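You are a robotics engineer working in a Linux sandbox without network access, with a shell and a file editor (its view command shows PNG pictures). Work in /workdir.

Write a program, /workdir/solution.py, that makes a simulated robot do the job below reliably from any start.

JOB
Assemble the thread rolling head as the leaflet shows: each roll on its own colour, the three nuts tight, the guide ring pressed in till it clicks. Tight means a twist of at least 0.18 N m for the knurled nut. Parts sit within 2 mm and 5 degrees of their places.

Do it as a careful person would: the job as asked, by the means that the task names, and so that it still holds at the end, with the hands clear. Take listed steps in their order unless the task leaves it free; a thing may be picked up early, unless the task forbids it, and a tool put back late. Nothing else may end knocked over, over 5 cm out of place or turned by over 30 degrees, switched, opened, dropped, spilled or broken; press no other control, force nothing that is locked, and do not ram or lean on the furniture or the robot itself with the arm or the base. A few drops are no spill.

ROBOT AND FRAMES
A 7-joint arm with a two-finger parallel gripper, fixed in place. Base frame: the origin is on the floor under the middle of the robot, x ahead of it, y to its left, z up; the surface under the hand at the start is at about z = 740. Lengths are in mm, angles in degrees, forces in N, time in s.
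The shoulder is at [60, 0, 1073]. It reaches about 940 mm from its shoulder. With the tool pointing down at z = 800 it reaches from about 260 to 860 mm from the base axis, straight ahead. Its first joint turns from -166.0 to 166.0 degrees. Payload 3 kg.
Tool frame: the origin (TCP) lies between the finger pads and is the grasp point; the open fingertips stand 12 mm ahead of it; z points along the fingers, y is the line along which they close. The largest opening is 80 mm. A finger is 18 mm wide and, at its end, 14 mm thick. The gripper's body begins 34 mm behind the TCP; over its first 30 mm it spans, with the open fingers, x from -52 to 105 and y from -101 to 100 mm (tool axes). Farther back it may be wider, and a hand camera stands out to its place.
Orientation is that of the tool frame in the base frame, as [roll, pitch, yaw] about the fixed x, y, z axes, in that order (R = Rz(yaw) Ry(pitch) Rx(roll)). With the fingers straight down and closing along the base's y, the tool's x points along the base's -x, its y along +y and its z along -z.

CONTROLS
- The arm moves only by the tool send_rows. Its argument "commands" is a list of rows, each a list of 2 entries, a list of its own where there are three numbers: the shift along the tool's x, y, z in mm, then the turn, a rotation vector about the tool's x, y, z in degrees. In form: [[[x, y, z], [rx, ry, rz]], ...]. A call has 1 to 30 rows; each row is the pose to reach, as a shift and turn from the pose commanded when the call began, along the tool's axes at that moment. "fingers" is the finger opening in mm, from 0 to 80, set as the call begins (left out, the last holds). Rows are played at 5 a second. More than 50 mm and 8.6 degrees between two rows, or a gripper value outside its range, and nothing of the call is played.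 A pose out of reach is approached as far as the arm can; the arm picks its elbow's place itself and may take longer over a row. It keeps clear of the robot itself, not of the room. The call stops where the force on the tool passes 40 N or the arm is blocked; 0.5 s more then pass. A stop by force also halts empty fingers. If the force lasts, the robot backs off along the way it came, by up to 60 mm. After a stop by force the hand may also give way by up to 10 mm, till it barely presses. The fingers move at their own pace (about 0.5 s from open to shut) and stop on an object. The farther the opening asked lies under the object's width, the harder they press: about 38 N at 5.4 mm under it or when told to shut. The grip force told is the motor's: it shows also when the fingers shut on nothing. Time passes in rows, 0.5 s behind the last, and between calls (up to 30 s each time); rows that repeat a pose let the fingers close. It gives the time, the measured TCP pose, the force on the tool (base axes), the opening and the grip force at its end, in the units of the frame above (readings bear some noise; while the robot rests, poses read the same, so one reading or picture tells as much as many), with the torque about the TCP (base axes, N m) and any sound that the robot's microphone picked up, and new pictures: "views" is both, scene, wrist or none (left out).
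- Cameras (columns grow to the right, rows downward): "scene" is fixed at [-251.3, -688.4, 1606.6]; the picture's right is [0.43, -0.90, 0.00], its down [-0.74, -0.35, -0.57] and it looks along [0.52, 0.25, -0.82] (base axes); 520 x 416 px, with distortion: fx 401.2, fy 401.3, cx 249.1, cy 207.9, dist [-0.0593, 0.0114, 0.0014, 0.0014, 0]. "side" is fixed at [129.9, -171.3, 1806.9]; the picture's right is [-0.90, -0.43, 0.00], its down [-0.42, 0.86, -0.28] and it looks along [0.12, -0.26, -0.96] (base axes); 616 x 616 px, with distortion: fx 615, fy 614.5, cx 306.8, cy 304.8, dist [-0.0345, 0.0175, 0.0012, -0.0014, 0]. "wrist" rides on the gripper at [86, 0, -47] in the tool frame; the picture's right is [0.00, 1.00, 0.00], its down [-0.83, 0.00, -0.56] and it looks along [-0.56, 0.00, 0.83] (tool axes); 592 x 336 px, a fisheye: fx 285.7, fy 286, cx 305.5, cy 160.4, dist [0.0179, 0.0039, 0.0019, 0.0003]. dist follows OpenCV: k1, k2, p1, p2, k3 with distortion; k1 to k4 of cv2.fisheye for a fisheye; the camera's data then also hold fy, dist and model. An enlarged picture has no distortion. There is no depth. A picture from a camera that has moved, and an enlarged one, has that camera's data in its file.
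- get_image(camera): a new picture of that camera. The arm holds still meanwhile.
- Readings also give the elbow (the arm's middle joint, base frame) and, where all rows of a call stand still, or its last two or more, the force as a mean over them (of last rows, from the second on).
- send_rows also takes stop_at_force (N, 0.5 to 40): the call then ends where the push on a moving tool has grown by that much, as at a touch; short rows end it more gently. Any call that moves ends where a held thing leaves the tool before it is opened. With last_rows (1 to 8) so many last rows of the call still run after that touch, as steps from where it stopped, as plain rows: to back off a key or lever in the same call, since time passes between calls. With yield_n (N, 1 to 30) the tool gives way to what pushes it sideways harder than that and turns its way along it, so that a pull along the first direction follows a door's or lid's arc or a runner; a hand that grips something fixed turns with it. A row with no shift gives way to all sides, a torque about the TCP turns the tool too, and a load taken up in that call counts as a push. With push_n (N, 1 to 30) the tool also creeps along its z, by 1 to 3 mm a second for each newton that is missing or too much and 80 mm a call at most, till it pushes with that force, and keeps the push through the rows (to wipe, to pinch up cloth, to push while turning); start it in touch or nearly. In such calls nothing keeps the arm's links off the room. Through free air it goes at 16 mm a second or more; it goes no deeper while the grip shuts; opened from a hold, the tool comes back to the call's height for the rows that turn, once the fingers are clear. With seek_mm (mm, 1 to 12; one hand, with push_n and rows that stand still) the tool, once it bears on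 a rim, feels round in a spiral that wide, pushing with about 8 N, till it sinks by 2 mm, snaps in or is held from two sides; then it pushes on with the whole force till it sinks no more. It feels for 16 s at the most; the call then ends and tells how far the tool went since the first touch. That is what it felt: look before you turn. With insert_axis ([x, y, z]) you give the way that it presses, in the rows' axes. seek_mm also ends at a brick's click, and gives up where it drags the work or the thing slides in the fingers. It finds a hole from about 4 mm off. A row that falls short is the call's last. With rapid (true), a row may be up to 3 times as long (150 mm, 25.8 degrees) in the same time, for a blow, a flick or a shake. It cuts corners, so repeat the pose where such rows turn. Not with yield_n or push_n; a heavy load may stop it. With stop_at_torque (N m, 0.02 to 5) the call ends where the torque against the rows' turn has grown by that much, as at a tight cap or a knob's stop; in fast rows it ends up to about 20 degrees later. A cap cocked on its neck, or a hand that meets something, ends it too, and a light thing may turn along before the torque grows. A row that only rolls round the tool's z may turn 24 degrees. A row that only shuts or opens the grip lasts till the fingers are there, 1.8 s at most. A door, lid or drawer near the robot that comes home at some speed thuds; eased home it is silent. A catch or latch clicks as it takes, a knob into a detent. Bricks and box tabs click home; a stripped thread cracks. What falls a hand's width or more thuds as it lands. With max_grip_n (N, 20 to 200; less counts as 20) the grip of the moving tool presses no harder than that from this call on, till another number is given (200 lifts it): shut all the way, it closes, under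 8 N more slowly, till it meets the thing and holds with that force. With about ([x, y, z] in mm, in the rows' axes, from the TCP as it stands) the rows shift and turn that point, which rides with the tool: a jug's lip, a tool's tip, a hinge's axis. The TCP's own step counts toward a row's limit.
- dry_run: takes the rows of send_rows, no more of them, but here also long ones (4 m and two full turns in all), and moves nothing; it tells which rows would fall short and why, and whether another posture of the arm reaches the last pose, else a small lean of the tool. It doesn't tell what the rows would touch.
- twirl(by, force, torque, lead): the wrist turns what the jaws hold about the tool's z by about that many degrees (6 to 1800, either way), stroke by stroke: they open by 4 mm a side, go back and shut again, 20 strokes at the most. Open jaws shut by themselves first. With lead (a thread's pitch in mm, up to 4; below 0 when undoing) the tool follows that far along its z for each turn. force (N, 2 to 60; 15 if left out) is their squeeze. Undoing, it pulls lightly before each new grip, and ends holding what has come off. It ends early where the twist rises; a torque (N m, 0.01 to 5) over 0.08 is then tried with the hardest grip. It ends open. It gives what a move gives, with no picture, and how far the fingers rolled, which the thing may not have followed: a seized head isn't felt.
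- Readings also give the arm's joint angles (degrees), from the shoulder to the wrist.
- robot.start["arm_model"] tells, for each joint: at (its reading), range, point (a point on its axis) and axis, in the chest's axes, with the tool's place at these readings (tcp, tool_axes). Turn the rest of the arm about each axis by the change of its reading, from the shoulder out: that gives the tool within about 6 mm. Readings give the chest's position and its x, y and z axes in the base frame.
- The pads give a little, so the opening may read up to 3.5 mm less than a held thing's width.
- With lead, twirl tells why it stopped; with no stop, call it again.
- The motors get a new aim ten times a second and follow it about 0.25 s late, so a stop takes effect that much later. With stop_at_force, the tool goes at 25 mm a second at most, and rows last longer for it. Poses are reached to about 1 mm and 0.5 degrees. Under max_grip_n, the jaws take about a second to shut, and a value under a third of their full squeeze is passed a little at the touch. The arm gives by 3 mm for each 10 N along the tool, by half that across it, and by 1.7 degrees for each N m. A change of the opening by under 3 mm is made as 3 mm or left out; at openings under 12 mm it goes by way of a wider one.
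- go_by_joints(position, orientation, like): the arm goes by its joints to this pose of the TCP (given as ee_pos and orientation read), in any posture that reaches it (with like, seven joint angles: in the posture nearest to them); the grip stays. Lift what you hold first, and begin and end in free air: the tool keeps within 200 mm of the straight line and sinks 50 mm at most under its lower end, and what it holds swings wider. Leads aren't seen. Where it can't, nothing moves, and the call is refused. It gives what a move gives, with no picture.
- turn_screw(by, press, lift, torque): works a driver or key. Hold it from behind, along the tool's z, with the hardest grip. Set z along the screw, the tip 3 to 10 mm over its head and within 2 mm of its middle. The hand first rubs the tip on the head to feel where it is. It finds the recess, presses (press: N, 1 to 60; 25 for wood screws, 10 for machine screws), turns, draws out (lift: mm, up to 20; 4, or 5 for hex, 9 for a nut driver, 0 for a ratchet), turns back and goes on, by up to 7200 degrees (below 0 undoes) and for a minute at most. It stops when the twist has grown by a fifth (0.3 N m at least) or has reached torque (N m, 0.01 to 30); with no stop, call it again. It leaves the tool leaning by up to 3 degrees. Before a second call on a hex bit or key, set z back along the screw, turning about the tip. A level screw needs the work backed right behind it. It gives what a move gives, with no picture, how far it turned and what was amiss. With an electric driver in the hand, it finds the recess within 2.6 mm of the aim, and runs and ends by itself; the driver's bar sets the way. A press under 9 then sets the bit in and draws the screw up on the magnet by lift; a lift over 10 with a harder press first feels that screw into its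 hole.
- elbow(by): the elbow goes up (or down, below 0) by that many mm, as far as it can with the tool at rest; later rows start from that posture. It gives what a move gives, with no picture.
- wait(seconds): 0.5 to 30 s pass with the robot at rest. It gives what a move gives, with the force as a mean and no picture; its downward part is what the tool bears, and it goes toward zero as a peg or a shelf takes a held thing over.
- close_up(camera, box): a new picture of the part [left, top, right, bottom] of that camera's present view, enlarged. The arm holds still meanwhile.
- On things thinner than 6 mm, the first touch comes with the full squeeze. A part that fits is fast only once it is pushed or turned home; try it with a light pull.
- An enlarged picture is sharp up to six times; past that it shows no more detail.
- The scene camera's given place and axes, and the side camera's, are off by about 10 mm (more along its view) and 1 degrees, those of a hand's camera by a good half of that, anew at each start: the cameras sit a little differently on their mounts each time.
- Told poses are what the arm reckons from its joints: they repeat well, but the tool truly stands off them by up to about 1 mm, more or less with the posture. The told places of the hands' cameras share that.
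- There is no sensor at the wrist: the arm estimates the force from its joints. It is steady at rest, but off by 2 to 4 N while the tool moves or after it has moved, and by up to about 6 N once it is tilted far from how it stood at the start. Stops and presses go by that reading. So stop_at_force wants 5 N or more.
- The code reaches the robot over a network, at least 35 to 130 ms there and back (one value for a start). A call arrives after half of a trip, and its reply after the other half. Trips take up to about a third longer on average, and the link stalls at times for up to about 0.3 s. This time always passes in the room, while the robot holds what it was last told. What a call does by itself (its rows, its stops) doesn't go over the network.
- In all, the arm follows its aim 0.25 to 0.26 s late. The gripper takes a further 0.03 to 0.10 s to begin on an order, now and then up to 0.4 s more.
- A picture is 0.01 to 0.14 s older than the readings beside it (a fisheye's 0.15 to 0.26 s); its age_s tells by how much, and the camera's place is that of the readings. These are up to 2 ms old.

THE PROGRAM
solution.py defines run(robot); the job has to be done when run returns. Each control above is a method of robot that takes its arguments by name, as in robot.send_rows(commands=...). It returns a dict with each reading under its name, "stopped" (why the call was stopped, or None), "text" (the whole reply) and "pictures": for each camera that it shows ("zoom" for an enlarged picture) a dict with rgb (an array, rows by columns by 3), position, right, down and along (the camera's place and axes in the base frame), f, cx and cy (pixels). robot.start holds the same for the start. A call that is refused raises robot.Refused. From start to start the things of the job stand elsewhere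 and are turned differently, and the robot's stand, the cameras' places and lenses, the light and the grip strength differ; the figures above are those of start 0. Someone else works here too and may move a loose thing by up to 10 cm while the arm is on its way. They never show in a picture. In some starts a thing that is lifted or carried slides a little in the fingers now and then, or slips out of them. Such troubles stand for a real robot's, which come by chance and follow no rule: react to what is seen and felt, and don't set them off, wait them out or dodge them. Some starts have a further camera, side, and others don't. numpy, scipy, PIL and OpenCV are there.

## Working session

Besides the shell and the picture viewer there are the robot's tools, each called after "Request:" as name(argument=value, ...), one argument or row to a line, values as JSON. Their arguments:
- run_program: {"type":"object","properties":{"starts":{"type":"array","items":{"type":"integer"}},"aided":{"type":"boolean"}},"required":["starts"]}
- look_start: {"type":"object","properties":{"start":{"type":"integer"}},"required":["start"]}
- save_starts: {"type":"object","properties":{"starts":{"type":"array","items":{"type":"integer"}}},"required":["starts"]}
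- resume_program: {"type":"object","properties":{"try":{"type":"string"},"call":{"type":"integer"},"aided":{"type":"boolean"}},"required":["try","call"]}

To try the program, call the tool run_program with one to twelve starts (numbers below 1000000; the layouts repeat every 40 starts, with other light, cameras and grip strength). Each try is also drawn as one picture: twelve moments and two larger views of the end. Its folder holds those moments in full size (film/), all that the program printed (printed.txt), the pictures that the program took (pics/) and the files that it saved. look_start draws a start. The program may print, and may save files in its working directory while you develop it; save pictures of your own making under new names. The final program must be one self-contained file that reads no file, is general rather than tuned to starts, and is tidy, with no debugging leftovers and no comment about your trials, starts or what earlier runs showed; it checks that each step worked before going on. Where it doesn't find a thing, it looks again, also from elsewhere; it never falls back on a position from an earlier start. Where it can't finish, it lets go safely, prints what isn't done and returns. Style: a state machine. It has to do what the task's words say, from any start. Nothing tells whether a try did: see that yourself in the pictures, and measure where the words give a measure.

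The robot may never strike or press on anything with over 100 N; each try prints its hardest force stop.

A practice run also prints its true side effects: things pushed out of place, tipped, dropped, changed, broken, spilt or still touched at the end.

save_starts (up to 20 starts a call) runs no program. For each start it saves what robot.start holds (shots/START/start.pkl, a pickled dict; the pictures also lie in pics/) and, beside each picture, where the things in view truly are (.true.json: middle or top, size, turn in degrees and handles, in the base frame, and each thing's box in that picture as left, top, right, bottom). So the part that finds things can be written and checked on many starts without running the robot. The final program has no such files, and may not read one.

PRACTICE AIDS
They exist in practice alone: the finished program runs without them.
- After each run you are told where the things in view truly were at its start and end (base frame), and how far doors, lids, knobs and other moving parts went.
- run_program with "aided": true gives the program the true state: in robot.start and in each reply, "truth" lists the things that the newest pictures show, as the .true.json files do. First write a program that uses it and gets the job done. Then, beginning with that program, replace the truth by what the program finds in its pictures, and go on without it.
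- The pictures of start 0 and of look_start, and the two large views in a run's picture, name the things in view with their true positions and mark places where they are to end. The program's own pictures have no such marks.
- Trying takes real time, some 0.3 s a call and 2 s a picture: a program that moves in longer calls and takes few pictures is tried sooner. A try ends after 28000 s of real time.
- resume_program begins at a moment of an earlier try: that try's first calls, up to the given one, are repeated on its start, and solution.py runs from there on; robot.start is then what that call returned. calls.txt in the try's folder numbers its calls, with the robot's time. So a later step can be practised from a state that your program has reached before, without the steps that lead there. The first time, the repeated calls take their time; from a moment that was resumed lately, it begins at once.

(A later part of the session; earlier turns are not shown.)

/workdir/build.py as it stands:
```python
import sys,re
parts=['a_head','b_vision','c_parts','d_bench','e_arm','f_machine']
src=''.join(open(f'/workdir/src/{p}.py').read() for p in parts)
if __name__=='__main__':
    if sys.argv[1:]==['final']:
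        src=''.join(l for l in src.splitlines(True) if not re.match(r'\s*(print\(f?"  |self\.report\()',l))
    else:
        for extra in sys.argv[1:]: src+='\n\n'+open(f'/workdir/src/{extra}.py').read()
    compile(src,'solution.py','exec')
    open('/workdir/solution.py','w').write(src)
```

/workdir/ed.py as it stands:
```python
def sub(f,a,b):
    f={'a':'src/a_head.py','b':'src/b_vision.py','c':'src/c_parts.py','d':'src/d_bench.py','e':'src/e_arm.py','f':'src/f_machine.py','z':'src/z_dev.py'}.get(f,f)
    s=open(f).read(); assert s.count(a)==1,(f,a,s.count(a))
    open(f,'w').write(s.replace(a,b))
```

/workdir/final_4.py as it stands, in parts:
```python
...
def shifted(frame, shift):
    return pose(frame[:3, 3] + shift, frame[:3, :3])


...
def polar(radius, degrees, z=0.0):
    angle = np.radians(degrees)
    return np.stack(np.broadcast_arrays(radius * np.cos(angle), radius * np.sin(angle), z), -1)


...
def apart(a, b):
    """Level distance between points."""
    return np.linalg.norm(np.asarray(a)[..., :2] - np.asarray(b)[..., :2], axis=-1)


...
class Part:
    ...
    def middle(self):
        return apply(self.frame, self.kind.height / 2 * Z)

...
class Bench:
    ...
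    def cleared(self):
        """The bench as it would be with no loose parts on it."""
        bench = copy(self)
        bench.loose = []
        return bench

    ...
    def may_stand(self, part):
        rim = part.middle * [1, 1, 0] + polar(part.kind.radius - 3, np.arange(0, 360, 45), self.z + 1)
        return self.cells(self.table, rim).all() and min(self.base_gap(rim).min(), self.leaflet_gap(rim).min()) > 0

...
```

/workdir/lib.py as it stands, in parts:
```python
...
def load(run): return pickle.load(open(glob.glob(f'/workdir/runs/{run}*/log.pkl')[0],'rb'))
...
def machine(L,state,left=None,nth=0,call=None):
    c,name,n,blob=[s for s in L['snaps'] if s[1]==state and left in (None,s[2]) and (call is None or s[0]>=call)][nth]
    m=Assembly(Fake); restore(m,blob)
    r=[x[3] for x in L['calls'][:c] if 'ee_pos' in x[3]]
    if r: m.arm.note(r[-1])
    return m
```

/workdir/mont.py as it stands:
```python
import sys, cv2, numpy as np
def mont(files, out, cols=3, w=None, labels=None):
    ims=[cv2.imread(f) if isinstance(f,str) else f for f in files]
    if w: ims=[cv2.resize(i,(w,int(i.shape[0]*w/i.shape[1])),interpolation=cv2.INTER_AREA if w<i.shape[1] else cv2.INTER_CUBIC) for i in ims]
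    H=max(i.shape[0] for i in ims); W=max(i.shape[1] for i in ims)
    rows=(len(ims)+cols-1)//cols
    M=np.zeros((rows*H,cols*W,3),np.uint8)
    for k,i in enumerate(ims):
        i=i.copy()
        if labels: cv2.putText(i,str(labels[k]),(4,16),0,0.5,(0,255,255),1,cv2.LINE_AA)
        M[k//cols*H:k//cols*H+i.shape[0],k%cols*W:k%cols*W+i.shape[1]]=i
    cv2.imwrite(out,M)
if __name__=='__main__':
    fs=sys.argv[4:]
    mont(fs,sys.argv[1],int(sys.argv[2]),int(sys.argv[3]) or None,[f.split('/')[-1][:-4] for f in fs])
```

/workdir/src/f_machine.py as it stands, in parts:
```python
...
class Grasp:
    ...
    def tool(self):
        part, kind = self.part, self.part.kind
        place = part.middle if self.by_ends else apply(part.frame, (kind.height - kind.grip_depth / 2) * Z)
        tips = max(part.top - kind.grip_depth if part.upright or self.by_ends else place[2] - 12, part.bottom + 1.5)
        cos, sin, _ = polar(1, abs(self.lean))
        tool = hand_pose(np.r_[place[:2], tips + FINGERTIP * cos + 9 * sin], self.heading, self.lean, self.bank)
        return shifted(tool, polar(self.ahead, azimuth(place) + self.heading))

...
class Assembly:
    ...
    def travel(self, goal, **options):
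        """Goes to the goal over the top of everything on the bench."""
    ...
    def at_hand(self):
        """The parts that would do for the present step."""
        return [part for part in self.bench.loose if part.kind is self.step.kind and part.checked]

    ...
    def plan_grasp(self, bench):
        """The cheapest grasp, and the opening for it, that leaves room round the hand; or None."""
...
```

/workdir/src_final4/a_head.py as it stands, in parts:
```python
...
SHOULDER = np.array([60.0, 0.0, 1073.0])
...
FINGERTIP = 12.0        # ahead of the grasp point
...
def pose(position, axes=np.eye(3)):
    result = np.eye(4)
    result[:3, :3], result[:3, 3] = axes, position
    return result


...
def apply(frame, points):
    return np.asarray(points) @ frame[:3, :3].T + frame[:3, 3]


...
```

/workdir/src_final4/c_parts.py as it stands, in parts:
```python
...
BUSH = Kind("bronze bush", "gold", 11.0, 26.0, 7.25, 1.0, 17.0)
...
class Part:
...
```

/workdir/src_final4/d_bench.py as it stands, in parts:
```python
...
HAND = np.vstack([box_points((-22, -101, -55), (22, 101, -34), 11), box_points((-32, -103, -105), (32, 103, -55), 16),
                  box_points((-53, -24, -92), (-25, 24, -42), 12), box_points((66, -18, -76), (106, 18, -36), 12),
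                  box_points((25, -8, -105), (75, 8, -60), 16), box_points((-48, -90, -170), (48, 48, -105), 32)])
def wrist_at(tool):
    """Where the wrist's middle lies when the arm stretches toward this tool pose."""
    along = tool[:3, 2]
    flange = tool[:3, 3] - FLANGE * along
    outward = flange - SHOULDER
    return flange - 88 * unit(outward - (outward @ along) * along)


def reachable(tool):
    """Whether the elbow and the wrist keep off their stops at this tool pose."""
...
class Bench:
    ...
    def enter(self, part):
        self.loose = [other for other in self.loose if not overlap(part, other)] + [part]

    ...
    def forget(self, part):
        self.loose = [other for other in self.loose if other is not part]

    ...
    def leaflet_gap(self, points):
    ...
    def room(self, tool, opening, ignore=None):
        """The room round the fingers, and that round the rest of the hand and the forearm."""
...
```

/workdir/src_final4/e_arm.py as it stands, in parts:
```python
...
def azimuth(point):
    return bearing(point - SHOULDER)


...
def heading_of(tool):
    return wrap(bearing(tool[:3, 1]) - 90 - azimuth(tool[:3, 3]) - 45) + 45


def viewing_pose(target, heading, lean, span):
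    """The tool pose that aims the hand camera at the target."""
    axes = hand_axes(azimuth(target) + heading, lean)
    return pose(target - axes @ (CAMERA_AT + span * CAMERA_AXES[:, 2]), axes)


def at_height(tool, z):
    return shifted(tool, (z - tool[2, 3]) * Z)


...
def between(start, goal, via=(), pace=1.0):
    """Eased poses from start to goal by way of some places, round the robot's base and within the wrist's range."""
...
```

```bash
cd /workdir && sed -n 68,100p runs/052_start433/calls.txt | cut -c1-120; cat > t433b.py <<'EOF'
from lib import *
L=load('053_start433')
m=machine(L,'choose',call=115)
print(len(m.steps))
p=m.at_hand()[0]; m.bench.forget(p)
p=Part(BUSH,pose(np.r_[562,573,m.bench.z]),checked=True); m.bench.enter(p); m.part=p
g,o=m.plan_grasp(m.bench)
goal=at_height(g.tool,g.part.top+FINGERTIP+40)
for h in (0,75,-75,35):
    for lean in (0,-10,-20,10,-30):
        t=viewing_pose(p.frame[:3,3],h,lean,280)
        if reachable(t) and m.bench.room(t,80)[1]>=20: break
    else: continue
    print('from',h,lean,t[:3,3])
    m.arm.aim=m.arm.tool=t
    m.arm.unwind=lambda:None
    def move(*route,**k):
        for a,b in zip((m.arm.aim,)+route,route):
            ps=between(a,b)
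            print('   ',b[:3,3].round(),round(heading_of(b)),[round(np.linalg.norm(wrist_at(x)-SHOULDER))*(1 if reachable(x) else -1) for x in ps][::2], round(min(m.bench.leaflet_gap(apply(x,HAND)).min() for x in ps)))
    m.arm.move=move
    m.travel(goal)
EOF
python3 t433b.py
```

```text
68 121.1 s send_rows
69 122.0 s send_rows
70 123.4 s send_rows
71 123.5 s close_up
72 127.7 s send_rows
73 127.7 s close_up
74 128.9 s send_rows
75 131.1 s send_rows
76 132.0 s send_rows
77 134.0 s send_rows
78 137.4 s send_rows
79 137.5 s close_up
80 140.6 s send_rows
81 145.0 s send_rows
82 145.7 s send_rows
83 147.0 s send_rows
84 148.4 s send_rows
85 148.4 s close_up
86 152.3 s send_rows
87 152.3 s close_up
88 154.0 s send_rows
89 158.6 s send_rows
90 159.5 s send_rows
91 159.6 s close_up
92 164.2 s send_rows
93 164.2 s close_up
94 168.6 s send_rows
95 168.7 s close_up
96 173.3 s send_rows
97 176.7 s send_rows
98 176.7 s close_up
99 186.8 s send_rows
100 187.8 s send_rows
12
from 0 0 [514.98 519.33 923.7 ]
    [515. 519. 935.] 0 [606] 133
    [515. 519. 935.] 0 [606] 133
    [548. 557. 935.] 80 [608, 620, 640, 662, 679, 688, 687, 682, 680] 55
    [562. 573. 935.] 80 [701] 46
    [562. 573. 818.] 80 [700, 701] 19
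from 75 0 [601.68 513.69 923.7 ]
    [602. 514. 935.] 80 [662] 45
    [597. 509. 935.] 80 [656] 50
    [548. 557. 935.] 80 [657, 667, 678] 47
    [562. 573. 935.] 80 [701] 46
    [562. 573. 818.] 80 [700, 701] 19
from -75 0 [497.98 604.53 923.7 ]
    [498. 605. 935.] -80 [662] 121
    [494. 599. 935.] -80 [656] 123
    [548. 557. 935.] 80 [656, 656, 658, 663, 671, 683, 697, 711, -721, -725, -723, -715, 703, 692, 683, 680] 48
    [562. 573. 935.] 80 [701] 46
    [562. 573. 818.] 80 [700, 701] 19
from 35 0 [554.27 502.06 923.7 ]
    [554. 502. 935.] 38 [620] 94
    [554. 502. 935.] 38 [620] 94
    [548. 557. 935.] 80 [623, 641, 664, 678, 681, 680] 53
    [562. 573. 935.] 80 [701] 46
    [562. 573. 818.] 80 [700, 701] 19
```

```bash
cd /workdir && cat > t_route.py <<'EOF'
from lib import *
import random,sys
from multiprocessing import Pool
logs=sorted(glob.glob('/workdir/runs/0[2-5]*/log.pkl'))
def one(f):
    rng=np.random.default_rng(1)
    L=pickle.load(open(f,'rb'))
    try: m=machine(L,'choose',17)
    except Exception as e: return []
    out=[]
    parts=list(m.bench.loose)
    far=sorted(parts,key=lambda p:min(800-apart(p.middle,SHOULDER),m.bench.leaflet_gap(p.outline).min()))[:4]
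    for p0 in far:
      for k in range(3):
        m.bench.loose=[q for q in parts if q is not p0]
        p=Part(p0.kind,shifted(p0.frame,polar(rng.uniform(40,100),rng.uniform(0,360))),checked=True)
        if not m.bench.may_stand(p) or m.bench.gap(p.outline).min()<8: continue
        m.bench.enter(p); m.part=p; m.doubts=[]
        plan=m.plan_grasp(m.bench) or m.plan_grasp(m.bench.cleared())
        if not plan: out.append((f.split('/')[-2],p.kind.name,p.middle.round(),'noplan',round(apart(p.middle,SHOULDER)),round(m.bench.leaflet_gap(p.outline).min()))); continue
        g,o=plan
        goal=at_height(g.tool,g.part.top+FINGERTIP+40)
        bad=[]
        for h in (0,75,-75,35,-35,150):
            for lean in (0,-10,-20,10,-30):
                t=viewing_pose(p.frame[:3,3],h,lean,280)
                if reachable(t) and m.bench.room(t,80)[1]>=20: break
            else: continue
            m.arm.aim=m.arm.tool=t
            m.arm.unwind=lambda:None
            def move(*route,**k):
                for i,(a,b) in enumerate(zip((m.arm.aim,)+route,route)):
                    ps=between(a,b)
                    sp=max(np.linalg.norm(wrist_at(x)-SHOULDER) for x in ps)
                    gap=min(m.bench.leaflet_gap(apply(x,HAND)).min() for x in ps)
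                    if not all(map(reachable,ps)) or gap<1: bad.append((h,i,round(sp),round(b[2,3]),round(gap)))
            m.arm.move=move
            m.travel(goal)
        out.append((f.split('/')[-2],p.kind.name,p.middle.round(),'bad' if bad else 'ok',(g.heading,g.lean,g.bank),bad))
    return out
if __name__=='__main__':
    seen={}
    for f in logs: seen[int(f.split('start')[1].split('/')[0])%40]=f
    print(len(seen))
    with Pool(4) as P: R=sum(P.map(one,list(seen.values())),[])
    import collections; print(collections.Counter(r[3] for r in R))
    for r in R:
        if r[3]!='ok': print(*r)
EOF
nproc; time python3 t_route.py 2>&1 | cut -c1-230 | tail -70
```

```text
2
26
Counter({'ok': 185, 'noplan': 12, 'bad': 5})
029_start169 bronze bush [-67. 813. 753.] bad (np.int64(10), 10, 0) [(75, 0, 714, 935, 266), (-75, 0, 714, 935, 506)]
029_start161 roll spindle [456. 722. 764.] bad (np.int64(-30), 16, 0) [(-75, 0, 714, 935, 181)]
029_start165 guide ring [999. -12. 750.] noplan 940 342
029_start165 guide ring [978.  -6. 750.] noplan 918 325
025_start126 knurled nut [ 795. -544.  749.] noplan 914 69
025_start126 knurled nut [ 774. -538.  749.] noplan 894 63
025_start132 guide ring [ 714. -499.  751.] bad (np.int64(20), 10, 0) [(75, 0, 713, 935, 268), (-75, 0, 713, 935, 75)]
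025_start134 roll spindle [905. 348. 764.] noplan 914 19
025_start134 roll spindle [884. 354. 764.] noplan 897 26
023_start96 knurled nut [946. 169. 749.] noplan 902 152
023_start96 spacer sleeve [772. 182. 754.] bad (np.int64(20), 0, 0) [(150, 0, 713, 935, 179)]
023_start96 roll spindle [621. 474. 764.] bad (np.int64(180), 0, 0) [(150, 0, 712, 935, 86)]
023_start98 roll spindle [773. 526. 764.] noplan 886 25
042_start34 spacer sleeve [952.  99. 754.] noplan 897 175
042_start34 knurled nut [930. 231. 749.] noplan 900 38
051_start435 guide ring [ 748. -627.  750.] noplan 931 171
051_start435 guide ring [ 727. -621.  750.] noplan 911 173
real	1m12.555s
user	2m7.142s
sys	0m1.611s
```

```bash
cd /workdir && cmp solution.py final_4.py && diff -r src src_final4 | head; grep -n "def travel" -A 18 src/f_machine.py
```

```text
Only in src: z_stop.py
184:    def travel(self, goal, **options):
185-        """Goes to the goal over the top of everything on the bench."""
186-        def waypoint(tool, z):
187-            radius = apart(tool[:3, 3], SHOULDER)
188-            inward = polar(np.clip(radius, 360, 740) - radius, azimuth(tool[:3, 3]))
189-            return shifted(at_height(tool, max(z, tool[2, 3])), inward)
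190-
191-        if self.held is None:
192-            self.arm.unwind()
193-        for z in BENCH_Z + CRUISE_HEIGHT + np.arange(0, 150, 30):
194-            route = [at_height(self.arm.aim, max(z, self.arm.aim[2, 3])), waypoint(self.arm.aim, z),
195-                     waypoint(goal, z), at_height(goal, max(z, goal[2, 3]))]
196-            poses = [tool for leg in zip(route, route[1:]) for tool in between(*leg)]
197-            if not self.bench or min(self.bench.leaflet_gap(apply(tool, HAND)).min() for tool in poses) > 15:
198-                break
199-        self.arm.move(*route, goal, **options)
200-
201-    def load(self, tool):
202-        """Points round the hand and the held part at this tool pose."""
```

```bash
cd /workdir && python3 - <<'EOF'
from ed import sub
sub('f','''        """Goes to the goal over the top of everything on the bench."""
        def waypoint(tool, z):
            radius = apart(tool[:3, 3], SHOULDER)
            inward = polar(np.clip(radius, 360, 740) - radius, azimuth(tool[:3, 3]))
''','''        """Goes to the goal over the top of everything on the bench, drawn in far enough to turn on the way."""
        def waypoint(tool, z, farthest):
            radius = apart(tool[:3, 3], SHOULDER)
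            inward = polar(np.clip(radius, 360, farthest) - radius, azimuth(tool[:3, 3]))
''')
sub('f','''            route = [at_height(self.arm.aim, max(z, self.arm.aim[2, 3])), waypoint(self.arm.aim, z),
                     waypoint(goal, z), at_height(goal, max(z, goal[2, 3]))]
''','''            crossings = [[waypoint(tool, z, farthest) for tool in (self.arm.aim, goal)] for farthest in (740, 700, 660)]
            crossing = next((ends for ends in crossings if all(map(reachable, between(*ends)))), crossings[0])
            route = [at_height(self.arm.aim, max(z, self.arm.aim[2, 3])), *crossing, at_height(goal, max(z, goal[2, 3]))]
''')
EOF
awk 'length>120{print FILENAME": "FNR": "length}' src/[a-f]_*.py; python3 t433b.py | sed -n 14,20p
```

```text
src/f_machine.py: 196: 121
src/f_machine.py: 686: 156
from -75 0 [497.98 604.53 923.7 ]
    [498. 605. 935.] -80 [662] 121
    [471. 567. 935.] -80 [639] 128
    [521. 527. 935.] 80 [616, 617, 619, 623, 632, 643, 657, 671, 681, 686, 683, 675, 664, 652, 644, 640] 76
    [562. 573. 935.] 80 [656, 701] 46
    [562. 573. 818.] 80 [700, 701] 19
from 35 0 [554.27 502.06 923.7 ]
```

```bash
cd /workdir && python3 - <<'EOF'
from ed import sub
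sub('f','''            route = [at_height(self.arm.aim, max(z, self.arm.aim[2, 3])), *crossing, at_height(goal, max(z, goal[2, 3]))]
''','''            lifted, over = (at_height(tool, max(z, tool[2, 3])) for tool in (self.arm.aim, goal))
            route = [lifted, *crossing, over]
''')
EOF
cat src/x_one.py; cat > src/z_stop.py <<'EOF'
STOP_AT = lambda name, m: len(m.steps) < 12 or m.setbacks >= 5
EOF
python3 res.py 053_start433 choose 12 z_stop
```

```text
_first = {}
STOP_AT = lambda name, m: len(m.steps) < _first.setdefault('n', len(m.steps))
053_start433 call 115
```

Request:
resume_program(
  try="052_start433",
  call=85,
)

```text
start 433: the program ran to its end; ended at 240 s after 42 calls; force stops 0; side effects: none; picture: runs/054_start433/film.png
truly, at the start (base frame, mm): roll spindle middle [309.0, 566.0, 763.0], turned -22.0 degrees; bronze bush middle [490.0, 74.0, 753.0], turned 160.0 degrees; red thread roll middle [451.0, 639.0, 753.0], turned -50.0 degrees; spacer sleeve middle [594.0, -96.0, 753.0], turned 108.0 degrees; roll spindle middle [387.0, 285.0, 763.0], turned 116.0 degrees; bronze bush middle [415.0, 372.0, 753.0], turned 131.0 degrees; yellow thread roll middle [234.0, 332.0, 753.0], turned -41.0 degrees; spacer sleeve middle [621.0, 334.0, 753.0], turned 141.0 degrees; roll spindle middle [306.0, 265.0, 763.0], turned -103.0 degrees; bronze bush middle [493.0, 512.0, 753.0], turned -47.0 degrees; blue thread roll middle [511.0, 436.0, 753.0], turned -53.0 degrees; spacer sleeve middle [357.0, 175.0, 753.0], turned 91.0 degrees; head plate middle [754.0, 140.0, 748.0], turned -148.0 degrees; knurled nut middle [778.0, -73.0, 748.0], turned 86.0 degrees; knurled nut middle [701.0, -33.0, 748.0], turned -142.0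 degrees; knurled nut middle [609.0, 378.0, 748.0], turned 50.0 degrees
truly, at the end (base frame, mm): roll spindle middle [515.0, 287.0, 820.0], turned -57.0 degrees; bronze bush middle [555.0, 246.0, 823.0], turned -179.0 degrees; red thread roll middle [451.0, 639.0, 753.0], turned -50.0 degrees; spacer sleeve middle [594.0, -96.0, 753.0], turned 108.0 degrees; roll spindle middle [500.0, 231.0, 820.0], turned 141.0 degrees; bronze bush middle [500.0, 231.0, 823.0], turned 126.0 degrees; yellow thread roll middle [234.0, 332.0, 753.0], turned -41.0 degrees; spacer sleeve middle [621.0, 334.0, 753.0], turned 141.0 degrees; roll spindle middle [555.0, 246.0, 819.0], turned -123.0 degrees; bronze bush middle [514.0, 287.0, 823.0], turned -60.0 degrees; blue thread roll middle [511.0, 436.0, 753.0], turned -53.0 degrees; spacer sleeve middle [357.0, 175.0, 753.0], turned 91.0 degrees; head plate middle [754.0, 140.0, 748.0], turned -148.0 degrees; knurled nut middle [778.0, -73.0, 748.0], turned 86.0 degrees; knurled nut middle [701.0, -33.0, 748.0], turned -142.0 degrees; knurled nut middle [609.0, 378.0, 748.0], turned 50.0 degrees
END steps left 11
```

```bash
cd /workdir && cut -c1-200 runs/054_start433/dev.txt; python3 build.py final && cp solution.py final_5.py && rm -rf src_final5 && cp -r src src_final5 && diff final_4.py final_5.py; grep -n "print(" solution.py; awk 'length>120' solution.py; python3 -m pyflakes solution.py 2>&1 | head
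```

```text
choose c0 t150 bronze bush
  grasp 20 0 0 38.0
  near 0.06 [1.3 1.8] 0
approach: the bronze bush is not where it was
recover c2 t154 bronze bush
search c3 t155 bronze bush
  locate (0.64, [562.0, 572.0, 753.0], 0)
choose c13 t178 bronze bush
  grasp 80 -30 0 38.0
  near 0.78 [ 0.5 -0.7] 0
relay c20 t197 bronze bush
  set down 30 [483. 535. 763.] -40
  convey high
  grasp 10 0 0 38.0
  near 0.74 [1.2 0.1] 0
  convey 250 250
  inhand 0.66 [ 0.06 -0.31 -0.  ] [0. 0. 0.] w 20.7
  left 0.1 [-1.9, 0.3, 4.3] short 0
  check 0.72 [0.1 0.4 1. ]
choose c40 t240 red thread roll
END steps left 11
1337,1338c1337,1338
<         """Goes to the goal over the top of everything on the bench."""
<         def waypoint(tool, z):
---
>         """Goes to the goal over the top of everything on the bench, drawn in far enough to turn on the way."""
>         def waypoint(tool, z, farthest):
1340c1340
<             inward = polar(np.clip(radius, 360, 740) - radius, azimuth(tool[:3, 3]))
---
>             inward = polar(np.clip(radius, 360, farthest) - radius, azimuth(tool[:3, 3]))
1346,1347c1346,1349
<             route = [at_height(self.arm.aim, max(z, self.arm.aim[2, 3])), waypoint(self.arm.aim, z),
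<                      waypoint(goal, z), at_height(goal, max(z, goal[2, 3]))]
---
>             crossings = [[waypoint(tool, z, farthest) for tool in (self.arm.aim, goal)] for farthest in (740, 700, 660)]
>             crossing = next((ends for ends in crossings if all(map(reachable, between(*ends)))), crossings[0])
>             lifted, over = (at_height(tool, max(z, tool[2, 3])) for tool in (self.arm.aim, goal))
>             route = [lifted, *crossing, over]
1325:                print(f"{state.__name__}: {trouble}")
1330:            print("Not done; still to be fitted:", ", ".join(step.kind.name for step in self.steps))
1332:            print("The head is assembled.")
1882:            print(f"check: the {step.kind.name} is not in its place")
1893:            print(f"check: the {step.kind.name} stands {height:.0f} mm too high")
python3.13: No module named pyflakes
```

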